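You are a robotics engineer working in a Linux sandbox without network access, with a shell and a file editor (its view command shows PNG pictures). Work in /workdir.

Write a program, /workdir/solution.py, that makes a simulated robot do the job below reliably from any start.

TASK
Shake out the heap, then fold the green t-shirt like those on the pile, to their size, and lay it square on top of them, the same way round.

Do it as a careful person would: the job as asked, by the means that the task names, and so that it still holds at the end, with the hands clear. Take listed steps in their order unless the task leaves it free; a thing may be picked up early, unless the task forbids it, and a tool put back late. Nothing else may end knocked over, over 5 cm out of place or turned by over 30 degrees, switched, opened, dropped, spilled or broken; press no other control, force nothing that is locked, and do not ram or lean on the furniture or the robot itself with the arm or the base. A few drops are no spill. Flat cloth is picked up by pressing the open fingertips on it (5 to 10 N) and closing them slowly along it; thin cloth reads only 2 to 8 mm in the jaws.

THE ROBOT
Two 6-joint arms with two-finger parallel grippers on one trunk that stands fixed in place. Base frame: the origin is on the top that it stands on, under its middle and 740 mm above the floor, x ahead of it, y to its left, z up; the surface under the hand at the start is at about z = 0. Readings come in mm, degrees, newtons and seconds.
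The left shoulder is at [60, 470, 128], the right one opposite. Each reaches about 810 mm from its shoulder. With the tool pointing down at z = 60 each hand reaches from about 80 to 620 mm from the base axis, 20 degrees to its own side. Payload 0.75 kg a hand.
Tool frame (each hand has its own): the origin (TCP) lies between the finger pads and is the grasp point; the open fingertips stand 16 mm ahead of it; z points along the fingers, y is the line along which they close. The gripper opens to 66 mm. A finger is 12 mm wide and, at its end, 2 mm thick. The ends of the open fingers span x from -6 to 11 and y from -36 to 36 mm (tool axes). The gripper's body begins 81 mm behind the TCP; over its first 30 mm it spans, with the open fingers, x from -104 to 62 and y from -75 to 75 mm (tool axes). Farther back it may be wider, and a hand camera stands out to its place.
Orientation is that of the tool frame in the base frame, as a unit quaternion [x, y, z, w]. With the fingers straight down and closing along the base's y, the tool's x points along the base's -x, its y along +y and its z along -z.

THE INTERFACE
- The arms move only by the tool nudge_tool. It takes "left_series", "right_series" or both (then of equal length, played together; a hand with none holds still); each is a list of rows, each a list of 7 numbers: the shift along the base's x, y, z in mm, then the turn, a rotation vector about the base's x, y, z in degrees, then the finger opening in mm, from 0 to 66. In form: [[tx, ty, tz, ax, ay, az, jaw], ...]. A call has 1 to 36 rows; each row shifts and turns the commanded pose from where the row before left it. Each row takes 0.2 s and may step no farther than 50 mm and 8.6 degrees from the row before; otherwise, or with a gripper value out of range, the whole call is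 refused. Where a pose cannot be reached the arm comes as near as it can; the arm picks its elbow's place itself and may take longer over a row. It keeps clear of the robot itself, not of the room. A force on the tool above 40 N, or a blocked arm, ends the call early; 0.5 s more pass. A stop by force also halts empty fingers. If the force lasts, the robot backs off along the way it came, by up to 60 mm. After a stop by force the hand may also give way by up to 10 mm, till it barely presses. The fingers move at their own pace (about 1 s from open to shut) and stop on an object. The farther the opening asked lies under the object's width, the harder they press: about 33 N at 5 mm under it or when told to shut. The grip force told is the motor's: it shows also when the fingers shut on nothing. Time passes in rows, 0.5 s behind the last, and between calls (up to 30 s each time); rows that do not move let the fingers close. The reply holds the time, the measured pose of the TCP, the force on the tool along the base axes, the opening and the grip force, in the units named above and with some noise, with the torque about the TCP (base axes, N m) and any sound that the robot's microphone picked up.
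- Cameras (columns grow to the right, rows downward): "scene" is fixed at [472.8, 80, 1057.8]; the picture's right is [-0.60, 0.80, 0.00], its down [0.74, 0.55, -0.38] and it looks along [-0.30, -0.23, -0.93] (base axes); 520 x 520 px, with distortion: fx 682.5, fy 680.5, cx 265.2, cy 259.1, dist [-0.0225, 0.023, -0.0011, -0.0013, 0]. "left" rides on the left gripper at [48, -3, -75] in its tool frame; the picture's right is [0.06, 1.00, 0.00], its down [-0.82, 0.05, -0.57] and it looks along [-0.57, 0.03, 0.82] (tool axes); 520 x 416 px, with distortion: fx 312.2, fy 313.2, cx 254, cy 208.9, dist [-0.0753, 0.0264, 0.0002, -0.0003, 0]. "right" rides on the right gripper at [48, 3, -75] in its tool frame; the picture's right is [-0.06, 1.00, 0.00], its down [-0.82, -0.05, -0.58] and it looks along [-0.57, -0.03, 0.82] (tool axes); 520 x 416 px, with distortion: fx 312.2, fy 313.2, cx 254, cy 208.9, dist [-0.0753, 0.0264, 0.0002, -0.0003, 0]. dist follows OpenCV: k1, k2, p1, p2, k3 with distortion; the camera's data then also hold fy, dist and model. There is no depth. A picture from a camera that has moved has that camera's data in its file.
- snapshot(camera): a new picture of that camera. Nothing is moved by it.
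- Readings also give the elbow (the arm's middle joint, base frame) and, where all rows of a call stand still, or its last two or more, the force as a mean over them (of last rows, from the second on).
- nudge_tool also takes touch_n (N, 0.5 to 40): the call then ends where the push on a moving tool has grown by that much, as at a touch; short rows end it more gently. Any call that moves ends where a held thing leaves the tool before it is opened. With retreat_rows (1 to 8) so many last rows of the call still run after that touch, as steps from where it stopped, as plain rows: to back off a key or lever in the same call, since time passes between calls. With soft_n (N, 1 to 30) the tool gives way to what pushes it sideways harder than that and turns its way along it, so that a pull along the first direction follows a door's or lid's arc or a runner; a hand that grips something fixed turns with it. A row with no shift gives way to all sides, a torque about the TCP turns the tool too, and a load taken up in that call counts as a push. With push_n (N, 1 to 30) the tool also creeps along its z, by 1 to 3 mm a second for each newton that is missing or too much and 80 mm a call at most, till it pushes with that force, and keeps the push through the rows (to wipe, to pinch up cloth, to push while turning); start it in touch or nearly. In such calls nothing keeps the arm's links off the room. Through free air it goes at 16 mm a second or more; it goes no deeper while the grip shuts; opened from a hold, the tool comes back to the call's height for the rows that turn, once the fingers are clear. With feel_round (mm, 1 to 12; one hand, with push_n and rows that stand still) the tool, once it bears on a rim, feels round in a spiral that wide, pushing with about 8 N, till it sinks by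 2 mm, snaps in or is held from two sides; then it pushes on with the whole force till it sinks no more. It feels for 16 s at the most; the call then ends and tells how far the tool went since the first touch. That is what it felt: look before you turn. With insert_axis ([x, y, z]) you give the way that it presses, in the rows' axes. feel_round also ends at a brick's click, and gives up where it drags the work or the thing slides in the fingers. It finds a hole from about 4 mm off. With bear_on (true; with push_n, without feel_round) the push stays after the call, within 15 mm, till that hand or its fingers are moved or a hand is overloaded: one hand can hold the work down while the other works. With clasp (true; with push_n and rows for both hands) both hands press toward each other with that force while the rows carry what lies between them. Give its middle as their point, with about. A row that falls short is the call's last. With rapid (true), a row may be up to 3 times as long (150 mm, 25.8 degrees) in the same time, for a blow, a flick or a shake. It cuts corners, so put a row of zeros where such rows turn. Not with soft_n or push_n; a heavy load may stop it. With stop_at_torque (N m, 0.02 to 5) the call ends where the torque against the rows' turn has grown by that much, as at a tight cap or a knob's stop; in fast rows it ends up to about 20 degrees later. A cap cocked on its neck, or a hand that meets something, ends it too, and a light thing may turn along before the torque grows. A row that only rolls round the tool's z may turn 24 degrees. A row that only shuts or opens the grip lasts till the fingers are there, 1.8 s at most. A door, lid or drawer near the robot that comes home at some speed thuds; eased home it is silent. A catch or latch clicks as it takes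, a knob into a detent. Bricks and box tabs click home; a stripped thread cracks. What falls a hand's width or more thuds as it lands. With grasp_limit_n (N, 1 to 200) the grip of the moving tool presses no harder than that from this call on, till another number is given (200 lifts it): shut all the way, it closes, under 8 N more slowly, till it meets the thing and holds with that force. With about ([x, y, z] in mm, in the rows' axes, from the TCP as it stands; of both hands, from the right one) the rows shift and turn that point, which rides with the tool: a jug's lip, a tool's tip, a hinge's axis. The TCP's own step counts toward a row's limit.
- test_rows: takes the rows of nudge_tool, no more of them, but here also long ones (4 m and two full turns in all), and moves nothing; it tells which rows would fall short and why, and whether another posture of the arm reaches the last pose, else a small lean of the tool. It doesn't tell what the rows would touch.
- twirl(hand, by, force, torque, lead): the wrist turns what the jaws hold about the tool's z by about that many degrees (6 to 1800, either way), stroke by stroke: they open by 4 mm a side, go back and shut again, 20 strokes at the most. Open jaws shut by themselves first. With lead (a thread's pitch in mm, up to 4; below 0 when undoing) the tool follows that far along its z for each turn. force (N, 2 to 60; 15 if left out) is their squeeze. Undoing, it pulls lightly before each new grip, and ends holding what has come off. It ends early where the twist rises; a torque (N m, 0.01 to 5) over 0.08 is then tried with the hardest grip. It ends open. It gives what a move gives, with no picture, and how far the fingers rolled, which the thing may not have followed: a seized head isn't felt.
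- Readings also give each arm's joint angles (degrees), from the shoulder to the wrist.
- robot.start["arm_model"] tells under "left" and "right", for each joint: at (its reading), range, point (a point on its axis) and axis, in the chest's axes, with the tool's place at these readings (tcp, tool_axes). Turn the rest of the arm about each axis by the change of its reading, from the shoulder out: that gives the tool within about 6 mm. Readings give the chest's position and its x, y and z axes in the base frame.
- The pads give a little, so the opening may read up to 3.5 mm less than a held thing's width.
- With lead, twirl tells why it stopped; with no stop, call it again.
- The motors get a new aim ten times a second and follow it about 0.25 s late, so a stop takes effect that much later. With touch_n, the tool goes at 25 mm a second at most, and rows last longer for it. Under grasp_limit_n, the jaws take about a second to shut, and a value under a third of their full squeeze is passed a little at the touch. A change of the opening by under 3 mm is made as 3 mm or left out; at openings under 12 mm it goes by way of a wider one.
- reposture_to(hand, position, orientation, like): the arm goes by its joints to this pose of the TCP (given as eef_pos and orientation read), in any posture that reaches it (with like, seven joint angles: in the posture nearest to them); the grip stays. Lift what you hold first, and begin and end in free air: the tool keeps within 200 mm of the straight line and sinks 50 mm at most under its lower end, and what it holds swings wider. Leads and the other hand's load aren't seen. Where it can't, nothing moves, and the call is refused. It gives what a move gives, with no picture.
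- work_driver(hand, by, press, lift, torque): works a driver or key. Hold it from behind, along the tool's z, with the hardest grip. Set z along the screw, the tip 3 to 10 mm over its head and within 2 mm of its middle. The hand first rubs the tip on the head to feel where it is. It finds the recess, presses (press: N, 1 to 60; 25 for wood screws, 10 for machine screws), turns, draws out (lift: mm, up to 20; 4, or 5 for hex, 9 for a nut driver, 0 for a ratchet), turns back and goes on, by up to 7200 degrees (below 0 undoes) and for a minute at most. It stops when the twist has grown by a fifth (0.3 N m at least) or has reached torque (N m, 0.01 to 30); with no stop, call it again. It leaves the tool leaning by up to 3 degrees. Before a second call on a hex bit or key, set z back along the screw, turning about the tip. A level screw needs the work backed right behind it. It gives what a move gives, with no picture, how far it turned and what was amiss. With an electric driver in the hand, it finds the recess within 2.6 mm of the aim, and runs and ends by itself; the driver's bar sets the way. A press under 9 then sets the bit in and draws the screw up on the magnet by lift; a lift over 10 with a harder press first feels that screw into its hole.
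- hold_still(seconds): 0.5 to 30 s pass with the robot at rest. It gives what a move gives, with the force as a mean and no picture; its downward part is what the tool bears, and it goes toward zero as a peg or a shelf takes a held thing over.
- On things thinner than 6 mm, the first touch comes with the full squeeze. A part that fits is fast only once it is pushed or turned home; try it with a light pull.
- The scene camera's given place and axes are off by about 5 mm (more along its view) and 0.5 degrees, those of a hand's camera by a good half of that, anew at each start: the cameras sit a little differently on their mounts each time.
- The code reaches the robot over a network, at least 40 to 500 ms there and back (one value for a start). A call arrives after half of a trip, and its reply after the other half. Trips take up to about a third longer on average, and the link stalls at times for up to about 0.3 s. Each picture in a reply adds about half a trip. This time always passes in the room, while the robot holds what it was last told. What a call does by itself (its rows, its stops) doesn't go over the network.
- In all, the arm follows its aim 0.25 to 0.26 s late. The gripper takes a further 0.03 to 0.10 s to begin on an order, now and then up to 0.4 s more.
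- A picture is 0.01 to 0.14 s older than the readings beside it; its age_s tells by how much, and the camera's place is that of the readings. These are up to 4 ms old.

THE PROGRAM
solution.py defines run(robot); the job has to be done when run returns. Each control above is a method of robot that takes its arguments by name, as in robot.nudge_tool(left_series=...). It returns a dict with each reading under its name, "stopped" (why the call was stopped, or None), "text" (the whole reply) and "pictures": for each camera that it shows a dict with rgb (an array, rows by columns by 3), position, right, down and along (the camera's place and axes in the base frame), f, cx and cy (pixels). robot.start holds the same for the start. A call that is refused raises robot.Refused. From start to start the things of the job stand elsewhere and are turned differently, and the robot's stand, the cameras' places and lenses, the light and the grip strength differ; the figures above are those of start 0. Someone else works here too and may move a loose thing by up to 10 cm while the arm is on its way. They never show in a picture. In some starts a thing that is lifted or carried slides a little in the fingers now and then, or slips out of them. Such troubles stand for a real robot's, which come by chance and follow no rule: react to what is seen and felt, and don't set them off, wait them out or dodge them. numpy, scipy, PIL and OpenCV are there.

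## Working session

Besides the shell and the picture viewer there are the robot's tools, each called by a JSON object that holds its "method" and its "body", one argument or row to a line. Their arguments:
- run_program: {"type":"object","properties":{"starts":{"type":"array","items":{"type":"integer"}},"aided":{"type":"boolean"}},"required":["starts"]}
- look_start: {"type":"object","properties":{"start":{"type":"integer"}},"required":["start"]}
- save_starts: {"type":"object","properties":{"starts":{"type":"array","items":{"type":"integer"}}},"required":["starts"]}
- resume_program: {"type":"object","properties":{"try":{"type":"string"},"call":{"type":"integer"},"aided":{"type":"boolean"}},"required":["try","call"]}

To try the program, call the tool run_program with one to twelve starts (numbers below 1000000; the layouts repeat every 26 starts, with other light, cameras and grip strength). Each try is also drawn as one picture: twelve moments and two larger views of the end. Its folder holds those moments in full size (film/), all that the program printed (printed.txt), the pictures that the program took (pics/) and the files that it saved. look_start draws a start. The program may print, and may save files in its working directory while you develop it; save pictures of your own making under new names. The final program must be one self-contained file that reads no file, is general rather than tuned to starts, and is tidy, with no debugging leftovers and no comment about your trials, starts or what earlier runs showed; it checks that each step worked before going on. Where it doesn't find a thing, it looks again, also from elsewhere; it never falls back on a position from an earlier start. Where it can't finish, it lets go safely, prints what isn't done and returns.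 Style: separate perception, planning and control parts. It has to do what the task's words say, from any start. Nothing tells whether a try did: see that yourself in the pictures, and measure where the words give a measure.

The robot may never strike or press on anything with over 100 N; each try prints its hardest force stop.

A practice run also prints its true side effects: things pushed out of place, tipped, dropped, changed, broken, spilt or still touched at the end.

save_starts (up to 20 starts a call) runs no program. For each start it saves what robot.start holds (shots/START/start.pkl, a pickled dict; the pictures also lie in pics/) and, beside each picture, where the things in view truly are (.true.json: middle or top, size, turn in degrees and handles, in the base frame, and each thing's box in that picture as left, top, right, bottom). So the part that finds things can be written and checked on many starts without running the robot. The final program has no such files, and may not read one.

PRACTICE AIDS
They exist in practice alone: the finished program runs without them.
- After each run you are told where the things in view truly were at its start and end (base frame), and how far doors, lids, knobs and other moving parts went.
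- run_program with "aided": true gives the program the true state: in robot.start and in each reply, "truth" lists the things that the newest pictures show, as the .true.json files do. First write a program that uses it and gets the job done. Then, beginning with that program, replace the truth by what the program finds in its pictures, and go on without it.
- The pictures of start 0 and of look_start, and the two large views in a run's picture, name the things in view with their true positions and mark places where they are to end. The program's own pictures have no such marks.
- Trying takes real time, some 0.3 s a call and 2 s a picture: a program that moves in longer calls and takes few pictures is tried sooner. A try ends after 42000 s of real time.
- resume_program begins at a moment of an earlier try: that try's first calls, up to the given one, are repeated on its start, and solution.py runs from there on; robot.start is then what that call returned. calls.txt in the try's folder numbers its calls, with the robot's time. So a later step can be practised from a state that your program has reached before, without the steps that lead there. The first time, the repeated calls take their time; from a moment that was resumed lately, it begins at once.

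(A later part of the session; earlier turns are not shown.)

```bash
cd /workdir && cat src/a_base.py src/e_task.py
```

```text
"""Shakes out a t-shirt, folds it like those on the pile and lays it on top of them.

Lengths are in mm and angles in degrees, in the robot's base frame.
"""
import itertools
from contextlib import suppress
from dataclasses import dataclass, replace

import cv2
import numpy as np
from scipy.ndimage import map_coordinates
from scipy.optimize import least_squares, minimize
from scipy.spatial.transform import Rotation

HANDS = ("left", "right")
SIDE = {"left": 1, "right": -1}

# The flat shirt, as (distance from the hem, distance from the centre line).
HEM_CORNER = (0, 157)
ARMPIT = (260, 160)
SLEEVE_TIP = (317, 235)
COLLAR_TIP = (430, 55)
HALF_PATTERN = [HEM_CORNER, ARMPIT, (257, 188), SLEEVE_TIP, (388, 125), (410, 80), COLLAR_TIP, (419, 25)]
PATTERN = np.array(HALF_PATTERN + [(a, -b) for a, b in HALF_PATTERN[::-1]], float)
STAR = (345, 0)
PILE_TOP = 50.0


class Setback(Exception):
    """A step did not work; the job goes on from a new look."""


class GiveUp(Exception):
    """The job cannot be finished."""


# ----------------------------------------------------------------------------- geometry

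def norm(v):
    return np.linalg.norm(v, axis=-1)


def unit(v):
    return np.asarray(v, float) / max(norm(v), 1e-9)


def direction(angle):
    return np.stack([np.cos(np.radians(angle)), np.sin(np.radians(angle))], -1)


def heading(v):
    return np.degrees(np.arctan2(v[1], v[0]))


def wrap(angle):
    return (angle + 180) % 360 - 180


def at(xy, z):
    """Points on the table's plan, given a height."""
    xy = np.asarray(xy, float)[..., :2]
    return np.concatenate([xy, np.broadcast_to(z, xy.shape[:-1])[..., None]], -1)


class Frame:
    """Plane coordinates: along an axis, and to the left of it."""

    def __init__(self, origin, angle):
        self.origin, self.angle = np.asarray(origin, float), float(angle)
        self.along, self.across = self.axes = direction(np.array([angle, angle + 90]))

    def world(self, local):
        return self.origin + np.asarray(local, float) @ self.axes

    def local(self, world):
        return (np.asarray(world, float) - self.origin) @ self.axes.T



class Box(Frame):
    """The smallest rectangle round some points; its axis is the one nearest to the given angle."""

    def __init__(self, points, angle):
        found = cv2.minAreaRect(np.asarray(points, np.float32))[2]
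        super().__init__((0, 0), angle + (found - angle + 45) % 90 - 45)
        local = self.local(points)
        self.origin, self.size = self.world((local.min(0) + local.max(0)) / 2), np.ptp(local, axis=0)

    def corners(self, margin=0):
        return self.world(np.array([(1, 1), (-1, 1), (-1, -1), (1, -1)]) * (self.size / 2 + margin))


# ----------------------------------------------------------------------------- looking

def ring(centre, radius, height):
    return at(centre + radius * direction(np.arange(0, 360, 22.5)), height)


class Eyes:
    """Finds the pile and the shirt, moving a hand's camera where the scene camera does not suffice."""

    LOOKOUTS = [(300, 270), (300, -270), (130, 250), (130, -250), (300, 0)]

    def __init__(self, hands, planner):
        self.hands, self.planner = hands, planner
        self.offsets = {hand: [] for hand in HANDS}

    def from_above(self, points, candidates=HANDS):
        """A picture of these points from a hand above them, and where its fingertips are."""
        views = {hand: self.planner.viewpoint(hand, points) for hand in candidates}
        hand = min(views, key=lambda h: views[h][0])
        if views[hand][0] >= FORBIDDEN:
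            raise Setback("no hand can look there")
        self.hands.rest(**{hand: views[hand][1]})
        return self.hands.camera(hand), self.hands.pose(hand)[:3]

    def find_pile(self):
        def pictures():
            self.hands.rest()
            yield from map(self.hands.camera, ("scene",) + HANDS)
            for place in self.LOOKOUTS:
                yield self.from_above(ring(np.array(place), 130, PILE_TOP))[0]

        for camera in pictures():
            view = TopView(camera, PILE_TOP)
            for cloth in (Cloth(view, green) for green in regions(view.green, 8000)):
                if area(cloth.print) > 1800:
                    pile = self.measure_pile(ring(cloth.centre, 120, PILE_TOP))
                    if pile is not None:
                        return pile
        raise GiveUp("the pile was not found")

    def measure_pile(self, rim):
        """The top of the pile as seen from straight above this place, with its box; None if it is not there."""
        for attempt in range(4):
            view = TopView(self.from_above(rim)[0], PILE_TOP - 12)
            found = [Cloth(view, green) for green in regions(view.green, 12000)]
            found = [cloth for cloth in found if area(cloth.print) > 1800]
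            if not found:
                return None
            top = min(found, key=lambda cloth: norm(cloth.centre - rim.mean(0)[:2]))
            if top.star is None:
                rim = ring(top.centre, 130, PILE_TOP)
                continue
            box = Box(top.outline, heading(top.star - MAP_POINTS[top.print].mean(0)))
            if attempt and norm(box.origin - rim.mean(0)[:2]) < 25 and area(top.mask) > 0.75 * box.size.prod():
                return top, box
            corners = box.corners()
            rim = at(np.linspace(corners, np.roll(corners, 1, 0), 4, endpoint=False).reshape(-1, 2), PILE_TOP)
        return None

    def table_view(self, camera, height):
        """A top view with the pile blanked out."""
        view, corners = TopView(camera, height), self.planner.pile.corners(PILE_MARGIN)
        eye, level = camera.position[:2], camera.position[2]
        shadow = np.vstack([corners, eye + (corners - eye) * (level - height) / (level - PILE_TOP)])
        blank = region_of(cv2.convexHull(shadow.astype(np.float32))[:, 0])
        view.green &= ~blank
        view.seen &= ~blank
        return view

    def find_shirt(self, height):
        self.hands.rest()
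        view, lookouts = self.table_view(self.hands.camera("scene"), height), self.LOOKOUTS[::-1]
        for extra_looks in range(len(lookouts) + 1):
            found = regions(view.green, 9000)
            if found:
                shirt = Cloth(view, found[0])
                pile = self.planner.pile
                hidden = shirt.hidden[(abs(pile.local(shirt.hidden)) > pile.size / 2 + 22).any(1)]
                if len(hidden) < 40 or extra_looks >= 3:
                    return shirt
                place = hidden[np.argmin(norm(hidden - hidden.mean(0)))]
            else:
                place = np.array(lookouts[extra_looks % len(lookouts)])
            camera, tip = self.from_above(ring(place, 110, height))
            register(camera, tip, view, place)
            view.fill_from(self.table_view(camera, height))
        raise GiveUp("the shirt was not found")

    def usual_offset(self, hand):
        """Where the scene camera has things, less where this hand has found them so far."""
        return np.median(self.offsets[hand][-3:], axis=0) if self.offsets[hand] else np.zeros(2)

    def offset(self, hand, view, focus, expected):
        """Where the view has the cloth under this hand, less where the hand finds it."""
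        offset, agreement = local_offset(self.hands.camera(hand), view, focus, expected)
        if agreement < AGREEMENT:
            raise Setback("the cloth is not where it was seen")
        return offset

    def locate_pile(self, top, box):
        """Moves the pile's box to where the nearer hand finds its print from close above."""
        hand = HANDS[int(box.origin[1] < 0)]
        star, place = box.local(top.star), top.star
        for _ in range(3):
            self.hands.rest(**{hand: self.planner.hover(hand, at(place, PILE_TOP + 50))})
            view = TopView(self.hands.camera(hand), PILE_TOP)
            found = find_star(view, view.seen & (norm(MAP_POINTS - place) < 90))
            if found is not None and norm(found - place) < 20:
                box.origin = found - star @ box.axes
                return box
            place = top.centre if found is None else found
        raise Setback("the pile is not where it was seen")


# ----------------------------------------------------------------------------- the job

AGREEMENT = 0.4
SPIN_PRESS = 3


def stages(ways, which):
    return {hand: way[which] for hand, way in ways.items()}


class Job:
    def __init__(self, robot):
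        self.planner = Planner(robot.start)
        self.hands = Hands(robot, self.planner)
        self.eyes = Eyes(self.hands, self.planner)
        self.matcher = PatternMatcher()
        self.shaken = False

    @property
    def pile_side(self):
        return int(np.sign(self.planner.pile.origin[1]))

    def workplace(self):
        """Where the middle of the hem is to lie: ahead of the trunk, with the sleeve clear of the pile."""
        corners = self.planner.pile.corners()
        rim = np.linspace(corners, np.roll(corners, 1, 0), 30).reshape(-1, 2)
        room = np.min(self.pile_side * rim[:, 1] + np.maximum(abs(rim[:, 0] - 350) - 70, 0))
        return Frame((HEM_LINE, self.pile_side * np.clip(room - 262, -120, -60)), 0)

    def cheapest(self, alternatives):
        lowest, best = FORBIDDEN, None
        for holds in alternatives:
            if sum(hold.price for hold in holds.values()) < lowest:
                cost, ways = self.planner.carry(holds)
                if cost < lowest:
                    lowest, best = cost, (ways, holds)
        if best is None:
            raise Setback("the shirt lies out of reach")
        return best

    def reach(self, shirt, alternatives, anchored=False):
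        """Brings the hands over the shirt for the cheapest of some holds; returns their poses from there on, and those.

        The ways follow the cloth as the hands find it; anchored ones keep their planned ends.
        """
        ways, holds = self.cheapest(alternatives)
        offsets = {hand: self.eyes.usual_offset(hand) for hand in ways}
        self.hands.rest(**{hand: way[0] for hand, way in ways.items()})
        self.hands.move({hand: shifted(way[1], -offsets[hand]) for hand, way in ways.items()})
        found = {hand: self.eyes.offset(hand, shirt.view, way[2, :2], offsets[hand])
                 for hand, way in ways.items() if not holds[hand].blind}
        for hand, offset in found.items():
            self.eyes.offsets[hand].append(offset)
        for hand, way in ways.items():
            share = np.clip(np.linspace(1.5, -1.5, len(way)), 0, 1)[:, None] if anchored else 1
            way[:, :2] -= share * found.get(hand, offsets[hand])
        return {hand: way[2:] for hand, way in ways.items()}, holds

    def take(self, shirt, alternatives, anchored=False):
        ways, holds = self.reach(shirt, alternatives, anchored)
        self.hands.pinch(stages(ways, 0), holds)
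        return stages(ways, slice(1, None))

    def put(self, ways, settle=True):
        self.hands.carry(stages(ways, slice(-2)))
        if settle:
            self.hands.settle(stages(ways, -3))
        self.hands.let_go({hand: way[-2:] + self.hands.aim[hand] - way[-3] for hand, way in ways.items()})

    def shake_out(self, shirt, tips, goal, hang):
        ways = self.take(shirt, plan_shake_out([tip_grip(shirt, tip) for tip in tips], goal, hang), anchored=True)
        top = -len(hang.way_down) - 2
        self.hands.carry(stages(ways, slice(top)), step=44)
        if hang.shakes:
            self.hands.shake(hang.shakes)
        self.put(stages(ways, slice(top, None)), settle=False)
        self.shaken = True

    def turn_over(self, shirt, goal):
        """Lays the shirt on its other face: a quarter turn, a change of hands, and another quarter turn."""
        side = self.pile_side
        tips = [shirt.extreme(np.array([0, s])) for s in (1, -1)]
        self.shake_out(shirt, tips, Frame((305, -180 * side), 90 * side), SET_DOWN)
        shirt = self.eyes.find_shirt(4)
        self.shake_out(shirt, [shirt.extreme(np.array([s * side, 0])) for s in (1, -1)], goal, SPREAD)

    def spread(self):
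        """Shakes the shirt out and works on it until it lies flat on its front at the workplace."""
        goal = self.workplace()
        for _ in range(7):
            try:
                shirt = self.eyes.find_shirt(4)
                flat = self.matcher.refine(shirt, Lie(*(shirt.centre - (215, 0)), 0), folded=False)
                laid = self.matcher.refine(shirt, Lie(*(shirt.centre - (150, 0)), 0, 0, 60))
                if not self.shaken:
                    self.shake_out(shirt, sorted(shirt.diagonal(), key=lambda tip: -tip[1]), goal, SPREAD)
                elif max(flat.match, laid.match) < 0.7:
                    break
                elif area(shirt.print) > 2200:
                    self.turn_over(shirt, goal)
                elif shirt.star is not None:
                    self.put(self.take(shirt, plan_open_collar(shirt, laid.frame)), settle=False)
                elif flat.match < 0.75:
                    break
                elif max(hem_corner(shirt, flat.frame, side)[0] for side in (1, -1)) > HEM_LINE + 35:
                    self.put(self.take(shirt, plan_pull_hem(shirt, flat.frame, goal)), settle=False)
                else:
                    return shirt, flat
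            except Setback:
                self.hands.get_clear()
        raise GiveUp("the shirt could not be spread flat")

    def fold_sides(self, shirt, lie):
        side, width, frame = self.pile_side, self.planner.pile.size[1], lie.frame
        self.put(self.take(shirt, plan_side_fold(shirt, frame, side, [width / 2] * 2)))
        shirt = self.eyes.find_shirt(8)
        frame = self.matcher.refine(shirt, Lie(*frame.origin, frame.angle, 90 * side, width / 2)).frame
        lines = [width / 2 + 0.6 * (width / 2 - shirt.edge(frame, along, side)) for along in (40, 320)]
        self.put(self.take(shirt, plan_side_fold(shirt, frame, -side, lines)))
        return frame.angle

    def fold_across(self, angle):
        shirt = self.eyes.find_shirt(12)
        strip = Box(shirt.outline, angle)
        self.put(self.take(shirt, plan_cross_fold(shirt, strip, self.planner.pile.size[0])))
        return strip.angle

    def spin(self, shirt, packet, turn):
        ways, _ = self.reach(shirt, plan_spin(packet, turn))
        self.hands.touch(stages(ways, 0), dict.fromkeys(ways, OPEN))
        self.hands.move({hand: way[:-2] + self.hands.aim[hand] - way[0] for hand, way in ways.items()}, push_n=SPIN_PRESS)
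        self.hands.ease(ways)
        self.hands.move(stages(ways, -1), step=20)

    def push_pile(self, shift):
        pile, hand = self.planner.pile, HANDS[self.pile_side < 0]
        self.planner.pile = None
        try:
            way = self.cheapest(plan_push(hand, pile, shift))[0][hand]
        finally:
            self.planner.pile = pile
        self.hands.rest(**{hand: way[0]})
        self.hands.move({hand: way[1]})
        self.hands.touch({hand: way[2]}, {hand: OPEN})
        self.hands.ease([hand])
        way = shifted(way, (0, 0, self.hands.pose(hand)[2] + 2))
        self.hands.move({hand: way[2:-2]}, step=12)
        self.hands.settle({hand: way[-3]})
        self.hands.move({hand: np.vstack([way[-2:], shifted(way[-1], (0, 0, 50))])})
        pile.origin = pile.origin + shift

    def shift_needed(self, pinches, packet):
        """How far the pile has to come for the hand from the other side to reach over it."""
        pile = self.planner.pile
        normal = heading(-self.pile_side * np.sign(pile.across[1]) * pile.across)
        wanted = heading(self.planner.arms[HANDS[self.pile_side > 0]].shoulder[:2] - pile.origin)
        way = direction(normal + np.clip(wrap(wanted - normal), -15, 15))
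        home = pile.origin
        try:
            for distance in range(0, 151, 30):
                pile.origin = home + (distance - 10) * way
                with suppress(Setback):
                    self.cheapest(plan_stacking(pinches, packet, pile, PILE_TOP))
                    return (distance + 15 * (distance > 0)) * way
        finally:
            pile.origin = home
        raise Setback("the pile is out of reach")

    def stack(self, angle):
        shirt = self.eyes.find_shirt(18)
        packet = Box(shirt.outline, angle)
        turn = wrap(self.planner.pile.angle + 180 - packet.angle)
        if abs(turn) > 60:
            self.spin(shirt, packet, turn)
            shirt = self.eyes.find_shirt(18)
            packet = Box(shirt.outline, packet.angle + turn)
        pinches = end_pinches(shirt, packet, STACK_END, STACK_INSET)
        shift = self.shift_needed(pinches, packet)
        home = self.planner.pile.origin
        if shift.any():
            self.push_pile(shift)
            self.planner.pile = self.eyes.locate_pile(*self.eyes.measure_pile(ring(self.planner.pile.origin, 120, PILE_TOP)))
        goal = self.planner.pile
        self.put(self.take(shirt, plan_stacking(pinches, packet, goal, PILE_TOP), anchored=True))
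        self.eyes.from_above(ring(goal.origin, 120, PILE_TOP + 30))
        if shift.any():
            self.push_pile(home - goal.origin)

    def do(self):
        self.hands.get_clear()
        self.planner.pile = self.eyes.locate_pile(*self.eyes.find_pile())
        self.stack(self.fold_across(self.fold_sides(*self.spread())))


def run(robot):
    job = Job(robot)
    try:
        job.do()
    except (GiveUp, Setback, robot.Refused) as reason:
        print("Not done:", reason)
    with suppress(Setback, robot.Refused):
        job.hands.get_clear()
        job.hands.rest()
```

```bash
cd /workdir && cat src/c_plan.py src/c_ways.py
```

```text
# ----------------------------------------------------------------------------- planning: the arms
# A pose is six numbers: the place of the fingertips, then yaw (the heading of the ridge that the
# fingers pinch up), roll (about that ridge) and tilt (about the line along which they close).

TIP = 16.0
UPPER_ARM, UPPER_ARM_BEND, FOREARM, HAND_LENGTH = 305.9, 11.25, 300.0, 216.0
HAND_BALLS = np.array([[0, 22, -21, 12], [0, -22, -21, 12], [0, 28, -61, 20], [0, -28, -61, 20],
                       [0, 55, -113, 24], [0, -55, -113, 24], [0, 0, -130, 46], [0, 0, -176, 42],
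                       [0, 0, -216, 46], [-60, 0, -131, 26], [-92, 0, -136, 32], [44, 0, -104, 20]], float)
BALL_RADII = np.r_[HAND_BALLS[:, 3], 48, 45, 42, 40, 40, 40]
ROOM_BACK, ROOM_FRONT, ROOM_SIDE = -190, 555, 548
ATTITUDES = np.stack(np.meshgrid(np.arange(0, 360, 15.0), np.arange(-60, 61, 12.0), np.arange(-66, 67, 11.0),
                                 indexing="ij"), -1)
APPROACH, HOVER, PILE_MARGIN = 130, 45, 16
FORBIDDEN = 1e4


def euler(order, *angles):
    return Rotation.from_euler(order, np.stack(angles, -1), degrees=True).as_matrix()


def axes_of(poses):
    yaw, roll, tilt = np.reshape(poses, (-1, 6))[:, 3:].T
    return euler("ZXY", yaw, roll, 180 - tilt)


def poses_of(tips, axes):
    yaw, roll, pitch = Rotation.from_matrix(axes).as_euler("ZXY", degrees=True).T
    return np.c_[tips, yaw, roll, wrap(180 - pitch)]


def shifted(poses, shift):
    return poses + np.r_[shift, np.zeros(6 - len(shift))]


def gaps(balls, others):
    """The free space between two arms."""
    squares = (balls ** 2).sum(-1)[..., None] + (others ** 2).sum(-1)[..., None, :]
    distance = np.sqrt(abs(squares - 2 * balls @ np.swapaxes(others, -1, -2)))
    return (distance - BALL_RADII[:, None] - BALL_RADII).min((-1, -2))


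def tightness(slack):
    """The cost of having only this much room."""
    return np.where(slack < 0, FORBIDDEN - 100 * slack, 3 * np.exp(-np.maximum(slack, 0) / 8))


class Arm:
    """The joints and the bulk of one arm, with its elbow up."""

    def __init__(self, shoulder):
        self.shoulder = np.asarray(shoulder, float)

    def solve(self, poses):
        """The joint angles for poses, balls that enclose the arm, and how far the joints are from their ends."""
        tips, axes = np.reshape(poses, (-1, 6))[:, :3], axes_of(poses)
        wrist = tips - HAND_LENGTH * axes[:, :, 2] - self.shoulder
        out, reach, swing = norm(wrist[:, :2]), norm(wrist), heading(wrist.T)

        def corner(link, other):
            return np.degrees(np.arccos(np.clip((link ** 2 + reach ** 2 - other ** 2) / (2 * link * reach), -1, 1)))

        slope = heading((wrist[:, 2], out))
        upper, lower = slope - corner(UPPER_ARM, FOREARM), slope + corner(FOREARM, UPPER_ARM)
        hand = np.swapaxes(euler("ZY", swing, lower), 1, 2) @ axes
        lift, elbow_angle = upper - UPPER_ARM_BEND, lower - upper + UPPER_ARM_BEND
        twist, spin = heading(hand[:, :, 2].T), heading((-hand[:, 2, 0], hand[:, 2, 1]))
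        bend = np.degrees(np.arccos(np.clip(hand[:, 2, 2], -1, 1)))
        elbow = UPPER_ARM * euler("ZY", swing, upper)[:, :, 2]
        share = np.linspace(0, 0.85, 6)[:, None]
        balls = np.concatenate([tips[:, None] + HAND_BALLS[:, :3] @ np.swapaxes(axes, 1, 2),
                                self.shoulder + elbow[:, None] * (1 - share) + wrist[:, None] * share], 1)
        slack = np.min([596 - reach, (out - 80) / 3, 3 * (68 - lift), 3 * (172 - elbow_angle), 3 * (bend - 10),
                        3 * (122 - bend), 150 - abs(twist), 162 - abs(spin)], axis=0)
        return np.c_[swing, lift, elbow_angle, twist, bend, spin], balls, slack

    def poses(self, joints):
        swing, lift, elbow_angle, twist, bend, spin = np.reshape(joints, (-1, 6)).T
        forearm = euler("ZY", swing, lift + elbow_angle)
        axes = forearm @ euler("ZYZ", twist, bend, spin)
        wrist = UPPER_ARM * euler("ZY", swing, lift + UPPER_ARM_BEND)[:, :, 2] + FOREARM * forearm[:, :, 2]
        return poses_of(self.shoulder + wrist + HAND_LENGTH * axes[:, :, 2], axes)


@dataclass
class Hold:
    """A pinch and the way that the fingertips are to go with it."""

    track: np.ndarray       # from the pinch to where the cloth is let go
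    ridge: float            # the best heading for the pinched ridge
    inward: np.ndarray      # where to try again if the fingers shut on nothing
    jaw: float = 30.0
    turn: object = 0.0      # of the cloth about the vertical, at each point of the track
    lean: object = 0.0      # the level part of the direction that the fingers should point in
    stiffness: float = 1.0  # how much it harms to twist the cloth against the fingers
    sways: tuple = ()       # (index, shift): the hand must be able to move so from that point of the track
    price: float = 0.0      # what speaks against this hold
    thickest: float = 66.0  # a wider grip has caught layers that are to stay down
    sweep: object = None    # how the opened fingers go on, to brush the released edge down
    blind: bool = False     # no edge of the cloth is near enough to guide the hand


def cheapest_attitudes(costs, stiffness):
    """The cheapest way through the grid of attitudes, one step at most from each stage to the next."""
    prices = (1.0 * stiffness, 0.3, 0.7 * stiffness)
    totals = [costs[0]]
    for cost in costs[1:]:
        total = totals[-1]
        for axis, price in enumerate(prices):
            index = np.arange(total.shape[axis])
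            before, after = (total.take(index + k, axis, mode="clip" if axis else "wrap") for k in (-1, 1))
            total = np.minimum(total, np.minimum(before, after) + price)
        totals.append(total + cost)
    shape = costs[0].shape
    steps = np.array(list(itertools.product((-1, 0, 1), repeat=3)))
    way = [np.argmin(totals[-1])]
    for total in totals[-2::-1]:
        near = np.ravel_multi_index((np.unravel_index(way[-1], shape) + steps).T, shape, mode=("wrap", "clip", "clip"))
        way.append(near[np.argmin(total.ravel()[near] + abs(steps) @ prices)])
    return totals[-1].min(), way[::-1]


class Options:
    """All attitudes that one hand could have along a hold, and what they cost.

    The stages are the approach, the hover, the points of the track, the sweep and the retreat.
    """

    def __init__(self, planner, hand, hold):
        count = len(hold.track)
        home = planner.arms[hand].shoulder[:2]
        first, last = hold.track[0], hold.track[-1] + (0 if hold.sweep is None else hold.sweep)
        points = np.vstack([first + at(25 * unit(home - first[:2]), APPROACH), first + (0, 0, HOVER),
                            hold.track, last, last + at(15 * unit(home - last[:2]), 70)])
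        stage = np.r_[0, 0, np.arange(count), count - 1, count - 1]
        self.poses = np.concatenate(np.broadcast_arrays(points[:, None], ATTITUDES.reshape(-1, 3)), -1)
        self.poses[..., 3] += hold.ridge + np.broadcast_to(hold.turn, count)[stage, None]
        size = self.poses.shape[:2]
        slack, balls = planner.slack(hand, self.poses)
        self.balls = balls.reshape(*size, -1, 3)
        pointing = axes_of(self.poses)[:, :2, 2].reshape(*size, 2)
        lean = np.broadcast_to(hold.lean, (count, 2))[stage, None]
        self.costs = tightness(slack).reshape(size) + 30 / count * norm(pointing - lean) ** 2
        yaw, roll, tilt = ATTITUDES.reshape(-1, 3).T
        self.costs[2] += (FORBIDDEN * ((roll != 0) | (abs(tilt) > 45)) + (tilt / 22) ** 2
                          + 14 * hold.stiffness * np.sin(np.radians(yaw)) ** 2)
        for index, shift in hold.sways:
            self.costs[2 + index] += tightness(planner.slack(hand, shifted(self.poses[2 + index], shift))[0])
        self.costs[0] += hold.price
        self.stiffness = hold.stiffness

    def choose(self, others=None):
        """The cost, poses and balls of the best way that keeps clear of the other arm."""
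        costs = self.costs.copy()
        if others is not None:
            for cost, balls, other in zip(costs, self.balls, others):
                free = cost < FORBIDDEN
                cost[free] += tightness(gaps(balls[free], other) - 14)
        costs[2] += costs[1]
        total, way = cheapest_attitudes(np.delete(costs, 1, 0).reshape(-1, *ATTITUDES.shape[:3]), self.stiffness)
        chosen = np.arange(len(costs)), np.insert(way, 1, way[1])
        return total, self.poses[chosen], self.balls[chosen]


class Planner:
    """Finds poses and ways that the arms can take without touching each other or the room."""

    def __init__(self, start):
        self.arms = {h: Arm(np.add(start["arm_model"][h]["point"][1], start["chest position"])) for h in HANDS}
        self.pile = None
        self.mounts = {}
        for hand in HANDS:
            axes = Rotation.from_quat(start[hand + "_orientation"]).as_matrix()
            camera = Camera(start["pictures"][hand], True)
            self.mounts[hand] = (camera.position - start[hand + "_eef_pos"]) @ axes - (0, 0, TIP), camera.axes @ axes

    def slack(self, hand, poses):
        """How much room each pose leaves, and the balls that enclose the arm there."""
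        _, balls, slack = self.arms[hand].solve(poses)
        plan, low = balls[..., :2], balls[..., 2] - BALL_RADII
        front = ROOM_FRONT
        foot = np.where(low < 30, 105, np.where(low < 190, 65, -999))
        limits = [ROOM_SIDE - abs(plan[..., 1]), plan[..., 0] - ROOM_BACK, norm(plan) - np.where(low < 70, 52, 30),
                  norm(plan - self.arms[hand].shoulder[:2]) - foot]
        if self.pile is not None:
            outside = np.maximum(abs(self.pile.local(plan)) - self.pile.size / 2 - PILE_MARGIN, 0)
            limits.append(np.hypot(norm(outside), np.maximum(balls[..., 2] - PILE_TOP, 0)))
            front = max(front, self.pile.corners()[:, 0].max() + 130)
        limits.append(front - plan[..., 0])
        return np.min([slack, low[:, 4:].min(1), (np.min(limits, axis=0) - BALL_RADII).min(1)], axis=0), balls

    def rest(self, hand):
        return np.array([330, 440 * SIDE[hand], 220, -6 * SIDE[hand], 0, 0], float)

    def carry(self, holds):
        """The cost of some holds and each hand's poses for them."""
        options = {hand: Options(self, hand, hold) for hand, hold in holds.items()}
        ways = {hand: options[hand].choose() for hand in holds}

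        def total(ways):
            return sum(way[0] for way in ways.values())

        def in_turn(first, second):
            answer = options[second].choose(ways[first][2])
            lead = options[first].choose(answer[2])
            return {first: lead, second: options[second].choose(lead[2]) if answer[0] >= FORBIDDEN else answer}

        if len(ways) == 2 and total(ways) < FORBIDDEN and gaps(ways["left"][2], ways["right"][2]).min() < 30:
            ways = min(in_turn(*HANDS), in_turn(*HANDS[::-1]), key=total)
        return total(ways), {hand: way[1] for hand, way in ways.items()}

    def swings(self, hand, start, goal):
        """Some free ways, by the joints, from one pose to another: their detour, poses and balls."""
        arm, share = self.arms[hand], np.linspace(0, 1, 31)[:, None]
        first, last = arm.solve([start, goal])[0]
        floor = np.minimum(np.minimum(start[2] + 250 * share, goal[2] + 250 * (1 - share)) - 6, APPROACH - 6).T
        need = min(0, *self.slack(hand, [start, goal])[0]) - 2
        found = []
        for scales in (np.linspace(0, 1, 60), np.linspace(0.5, 2.5, 600)):
            detours = np.random.default_rng(0).normal(size=(len(scales), 6)) * (12, 10, 14, 14, 18, 14) * scales[:, None]
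            poses = arm.poses(first + (last - first) * share + np.sin(np.pi * share) * detours[:, None])
            slack, balls = self.slack(hand, poses)
            poses, slack, balls = (a.reshape(len(scales), len(share), *a.shape[1:]) for a in (poses, slack, balls))
            free = (slack.min(1) > need) & (poses[..., 2] > floor).all(1)
            found += [(norm(detours[i]), poses[i], balls[i]) for i in np.flatnonzero(free)]
            if found:
                break
        found.sort(key=lambda way: way[0])
        return found[:3] + found[3::max(1, len(found) // 7)]

    def route(self, starts, goals):
        """Poses that bring the empty hands to their goals together, or None."""
        ways = [self.swings(h, starts[h], goals[h]) if h in goals else [(0, None, self.slack(h, starts[h])[1])]
                for h in HANDS]
        best, lowest = None, FORBIDDEN
        for left, right in itertools.product(*ways):
            gap = gaps(left[2], right[2])
            cost = 0.05 * (left[0] + right[0]) + tightness(gap.min() - min(10, gap[0] - 2, gap[-1] - 2))
            if cost < lowest:
                best, lowest = {h: way[1] for h, way in zip(HANDS, (left, right)) if h in goals}, cost
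        return best

    def hover(self, hand, point):
        """The most upright pose with the fingertips at this point."""
        poses = np.concatenate(np.broadcast_arrays(point, ATTITUDES.reshape(-1, 3)), -1)
        spin = self.arms[hand].solve(poses)[0][:, 5]
        return poses[np.argmin(tightness(self.slack(hand, poses)[0]) + norm(poses[:, 4:]) / 10 + abs(spin) / 60)]

    def viewpoint(self, hand, points):
        """The cost and the pose from which the hand's camera sees most of these points from above."""
        place, camera_axes = self.mounts[hand]
        attitudes = ATTITUDES.reshape(-1, 3)
        axes = axes_of(np.c_[0 * attitudes, attitudes])
        middle = points.mean(0)
        homeward = unit(self.arms[hand].shoulder[:2] - middle[:2])
        found = []
        for height, back in itertools.product((280, 340, 400), (-80, 0, 80)):
            eye = middle + at(back * homeward, height)
            poses = np.c_[eye - axes @ place, attitudes]
            local = (points - eye) @ axes @ camera_axes.T
            u, v = np.moveaxis(local[..., :2] / np.maximum(local[..., 2:], 1), -1, 0)
            lost = behind_fingers(1.15 * u, v + 0.05) | (abs(u) > 0.74) | (abs(v) > 0.6)
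            cost = tightness(self.slack(hand, poses)[0]) + 20 * lost.mean(1) + abs(back) / 20 + height / 200
            found.append((cost.min(), poses[np.argmin(cost)]))
        return min(found, key=lambda view: view[0])


# ----------------------------------------------------------------------------- planning: the cloth
# Each function returns alternatives; an alternative gives a hold for each hand that takes part.

HEM_LINE = 60
SHAKE_DEPTH = 100
FLAP_HOLD, FLAP_JAW, FLAP_SLACK, TWO_LAYERS = (75, 73), 36, 20, 3.7
SLEEVE_SLACK, HEM_SLACK, CROSS_SLACK = 25, 5, 15
SIDE_LEAN, SIDE_INSET, SIDE_JAW, SIDE_DROP, HEM_RISE, SLEEVE_RISE, SLEEVE_INSET, SWEEP = 0.8, 6, 30, 16, 0.6, 1.15, 16, 30
HEM_ALONG = 22
CROSS_RIDGE, CROSS_JAW, CROSS_INSET, CROSS_LEAN, CROSS_RISE = 90, 36, (8, 24), 0.7, 1.1
BOARD_RIM = 18
STACK_LEAN, STACK_JAW, STACK_INSET, STACK_RIDGE, STACK_STRETCH, STACK_END = 0.5, 44, (15, 22), 90, 4, -1
STACK_PATH = ((1.1, 1.18), (1.08, 0.98), (0.92, 0.78), (0.7, 0.56), (0.5, 0.38), (0.3, 0.23), (0.15, 0.14), (0, 0.09))


@dataclass
class Hang:
    """How the shirt hangs between the hands, and their way down along the goal's axis."""

    span: float
    top: tuple
    shakes: int
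    way_down: list


SPREAD = Hang(450, (225, 395), 2, [(150, 375), (70, 335), (5, 295), (3, 260), (45, 208), (90, 160), (140, 112),
                                   (185, 77), (230, 46), (272, 14)])
SET_DOWN = Hang(390, (0, 350), 0, [(0, 300), (5, 240), (40, 160), (90, 90), (130, 45), (160, 14)])


def over(start, end, rise=1.0):
    """The way that turns a flap over without pulling at what lies flat."""
    share, height = np.transpose([(0, 0), (0.05, 0.12), (0.15, 0.26), (0.3, 0.36), (0.45, 0.4),
                                  (0.6, 0.33), (0.75, 0.22), (0.9, 0.09), (1, 0)])
    return start + share[:, None] * (end - start) + height[:, None] * (0, 0, rise * norm((end - start)[:2]))


def arch(start, end, rise):
    """Half an ellipse whose height is this share of its span: the way to turn a short, stiff flap over."""
    angle = np.linspace(0, np.pi, 9)[:, None]
    return start + (end - start) * (1 - np.cos(angle)) / 2 + np.sin(angle) * (0, 0, rise * norm((end - start)[:2]))


def trailing(track, amount):
    """A lean that grows along a track until the fingers point back at the cloth they have turned over."""
    return np.linspace(0, amount, len(track))[:, None] * unit(track[0, :2] - track[-1, :2])


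def either_way(first, second):
    return [dict(zip(HANDS, pair)) for pair in ((first, second), (second, first))]


def tip_grip(shirt, tip, depth=20):
    """A pinch just inside a corner, with its ridge pointing into the cloth."""
    inward = shirt.inward(tip)
    return Hold(at([tip + depth * inward], 0), heading(inward), inward)


def plan_shake_out(grips, goal, hang):
    """Lifts the shirt by a left and a right grip, spreads it across the goal's axis, and lays it down along it."""
    pinches = np.array([grip.track[0, :2] for grip in grips])
    middle, span = pinches.mean(0), norm(pinches[0] - pinches[1])
    swing = wrap(goal.angle + 90 - heading(pinches[0] - pinches[1]))
    top = goal.world((hang.top[0], 0))
    shares = np.array([0, 0, 0.05, 0.2, 0.4, 0.6, 0.8, 1, 1])
    heights = np.r_[np.linspace(0, hang.top[1], len(shares) - 1), hang.top[1]]
    spans = np.r_[span + (0.85 * hang.span - span) * shares[:-1] ** (2 if span < 0.85 * hang.span else 0.3), hang.span]
    frames = [Frame(middle + (top - middle) * s, goal.angle - swing * (1 - s)) for s in shares]
    progress = np.r_[shares, np.ones(len(hang.way_down))]

    def hold(grip, side, ahead):
        lift = [at(f.world((0, side * s / 2)), z) for f, s, z in zip(frames, spans, heights)]
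        lay = [at(goal.world((x + ahead, side * (hang.span - 20 * (z > 250)) / 2)), z) for x, z in hang.way_down]
        turn = swing + (hang.span > 300) * wrap(frames[0].angle - 90 * side - heading(grip.inward))
        lean = 0.35 * progress[:, None] * -side * goal.across
        sways = [(len(lift) - 1, (0, 0, -SHAKE_DEPTH))] if hang.shakes else []
        return replace(grip, track=np.array(lift + lay), turn=turn * progress, lean=lean, sways=sways, price=ahead / 4)

    return [{hand: hold(grip, SIDE[hand], ahead) for hand, grip in zip(HANDS, grips)} for ahead in (0, 30, 60)]


def plan_open_collar(shirt, frame):
    """Takes the shoulders, which lie folded back on top, by their edge and turns them over."""
    holds = {}
    for hand in HANDS:
        along, across = FLAP_HOLD[0], SIDE[hand] * FLAP_HOLD[1]
        star = frame.local(shirt.star)
        track = over(at(frame.world(star + (-along, across)), 6),
                     at(frame.world((STAR[0] + along - FLAP_SLACK, across + star[1] / 2)), 12))
        holds[hand] = Hold(track, frame.angle + 90, frame.along, jaw=FLAP_JAW, lean=trailing(track, 0.7),
                           thickest=TWO_LAYERS, blind=True)
    return [holds]


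def hem_corner(shirt, frame, side):
    return shirt.extreme(unit(side * frame.across - 1.3 * frame.along), frame.world((30, side * HEM_CORNER[1])), 110)


def plan_pull_hem(shirt, frame, goal):
    """Draws the shirt by the corners of its hem until that lies on the goal's origin."""
    holds = {}
    for hand in HANDS:
        side = SIDE[hand]
        corner = hem_corner(shirt, frame, side)
        inward = unit(frame.along - side * frame.across)
        pinch, end = corner + 20 * inward, goal.world((22, side * (HEM_CORNER[1] - 22)))
        track = at(np.linspace(pinch, end, 4)[[0, 0, 1, 2, 3]], np.array([0, 14, 16, 16, 10]))
        holds[hand] = Hold(track, heading(inward) + 90, inward, stiffness=0.5, sweep=at(-15 * inward, 5))
    return [holds]


def plan_side_fold(shirt, frame, side, lines):
    """Folds one side in by its sleeve and its hem.

    The fold runs at the distances `lines` from the centre line, at the hem and at the sleeve.
    """
    outward = side * frame.across
    tip = shirt.extreme(unit(outward + 0.15 * frame.along), frame.world(np.multiply(SLEEVE_TIP, (1, side))), 80)

    def hold(pinch, inward, line, slack, way, rise):
        along, across = frame.local(pinch)
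        end = frame.world((along, side * (2 * line + slack) - across))
        track = way(at(pinch, 0), at(end, SIDE_DROP), rise)
        return Hold(track, frame.angle, inward, jaw=SIDE_JAW, lean=trailing(track, SIDE_LEAN), stiffness=2,
                    sweep=at(-SWEEP * outward, 5))

    inward = shirt.inward(tip)
    sleeve = hold(tip + SLEEVE_INSET * inward, inward, lines[1], SLEEVE_SLACK, over, SLEEVE_RISE)
    alternatives = []
    for extra in (0, 25, 50):
        along = frame.local(hem_corner(shirt, frame, side))[0] + HEM_ALONG + extra
        edge = shirt.edge(frame, along, side) - SIDE_INSET
        hem = hold(frame.world((along, side * edge)), -outward, lines[0], HEM_SLACK, arch, HEM_RISE)
        alternatives += either_way(sleeve, replace(hem, price=extra / 2))
    return alternatives


def end_pinches(shirt, box, end, inset):
    """Two points just inside the corners at one end of a box's axis."""
    turned, points = Frame(box.origin, box.angle + 90), []
    for side in (1, -1):
        across = side * (shirt.edge(box, end * (box.size[0] / 2 - 45), side) - inset[1])
        points.append(box.world((end * (shirt.edge(turned, across, -end) - inset[0]), across)))
    return np.array(points)


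def plan_cross_fold(shirt, strip, length):
    """Lays the hem end of the strip over its collar end, so that a packet of this length is left."""
    fold = strip.size[0] / 2 - length
    pinches = end_pinches(shirt, strip, -1, CROSS_INSET)
    along, middle = strip.local(pinches).mean(0)
    holds = []
    for pinch in pinches:
        across = strip.local(pinch)[1] - middle
        end = strip.world((2 * fold - along - CROSS_SLACK, across + 4 * np.sign(across)))
        track = over(at(pinch, 6), at(end, 30), CROSS_RISE)
        holds.append(Hold(track, strip.angle + CROSS_RIDGE, strip.along, CROSS_JAW, lean=trailing(track, CROSS_LEAN),
                          stiffness=2, sweep=at(SWEEP * strip.along, 5)))
    return either_way(*holds)[:1]


def plan_spin(packet, turn):
    """Turns the packet on the table under the open fingertips."""
    turns = [turn, turn - 360 * np.sign(turn)][:1 + (abs(turn) > 150)]
    return [{hand: Hold(at([packet.origin] * 9, 8), packet.angle + ridge, None, OPEN, np.linspace(0, t, 9),
                        stiffness=40, blind=True)} for hand in HANDS for t in turns for ridge in (0, 90)]


def plan_push(hand, pile, shift):
    """Slides the pile by the edge of its board, with the open fingertips on the table."""
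    normal = np.sign(shift @ pile.across) * pile.across
    contact = pile.origin - (pile.size[1] / 2 + BOARD_RIM) / (unit(shift) @ normal) * unit(shift)
    track = at(np.linspace(contact - 35 * unit(shift), contact + shift - 8 * normal, 4), 0)
    return [{hand: Hold(track, heading(normal), None, OPEN, lean=0.33 * normal, stiffness=40, sweep=at(-25 * normal, 15))}]


def plan_stacking(pinches, packet, goal, level):
    """Lifts the packet by the corners of one end and lays it on the goal, other end first, with its print up."""
    local = packet.local(pinches)
    held = np.sign(local[0, 0])
    length = packet.size[0] / 2 + abs(local[:, 0].mean())
    way_up = np.multiply([(0, 0), (0.05, 0.2), (0.2, 0.45), (0.45, 0.72), (0.75, 0.95), (0.9, 1.15)], length)
    way_down = np.multiply(STACK_PATH, length)
    turn = wrap(goal.angle - packet.angle + 180)
    first = at(packet.world((held * (length - way_up[-1, 0]) - held * packet.size[0] / 2, 0)), level + way_down[0, 1])
    last = at(goal.world((held * (length - way_down[0, 0]) - held * packet.size[0] / 2, 0)), level + way_down[0, 1])
    shares = np.linspace(0, 1, 6)[:-1]
    progress = np.r_[np.zeros(len(way_up)), shares, np.ones(len(way_down))]
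    lean = np.r_[np.zeros(len(progress) - len(way_down)), np.linspace(0, STACK_LEAN, len(way_down))][:, None] * -held * goal.along
    holds = []
    for pinch, (along, across) in zip(pinches, local):
        wide = across + np.sign(across) * STACK_STRETCH
        rise = [at(pinch - held * x * packet.along, 10 + z) for x, z in way_up]
        swing = [first + s * (last - first) + at(wide * direction(packet.angle + 90 + s * turn), 0) for s in shares]
        lay = [at(goal.world((along - held * x, -wide)), level + z) for x, z in way_down]
        holds.append(Hold(np.array(rise + swing + lay), packet.angle + STACK_RIDGE, unit(packet.origin - pinch), STACK_JAW,
                          turn * progress, lean, stiffness=1.5))
    return either_way(*holds)
```

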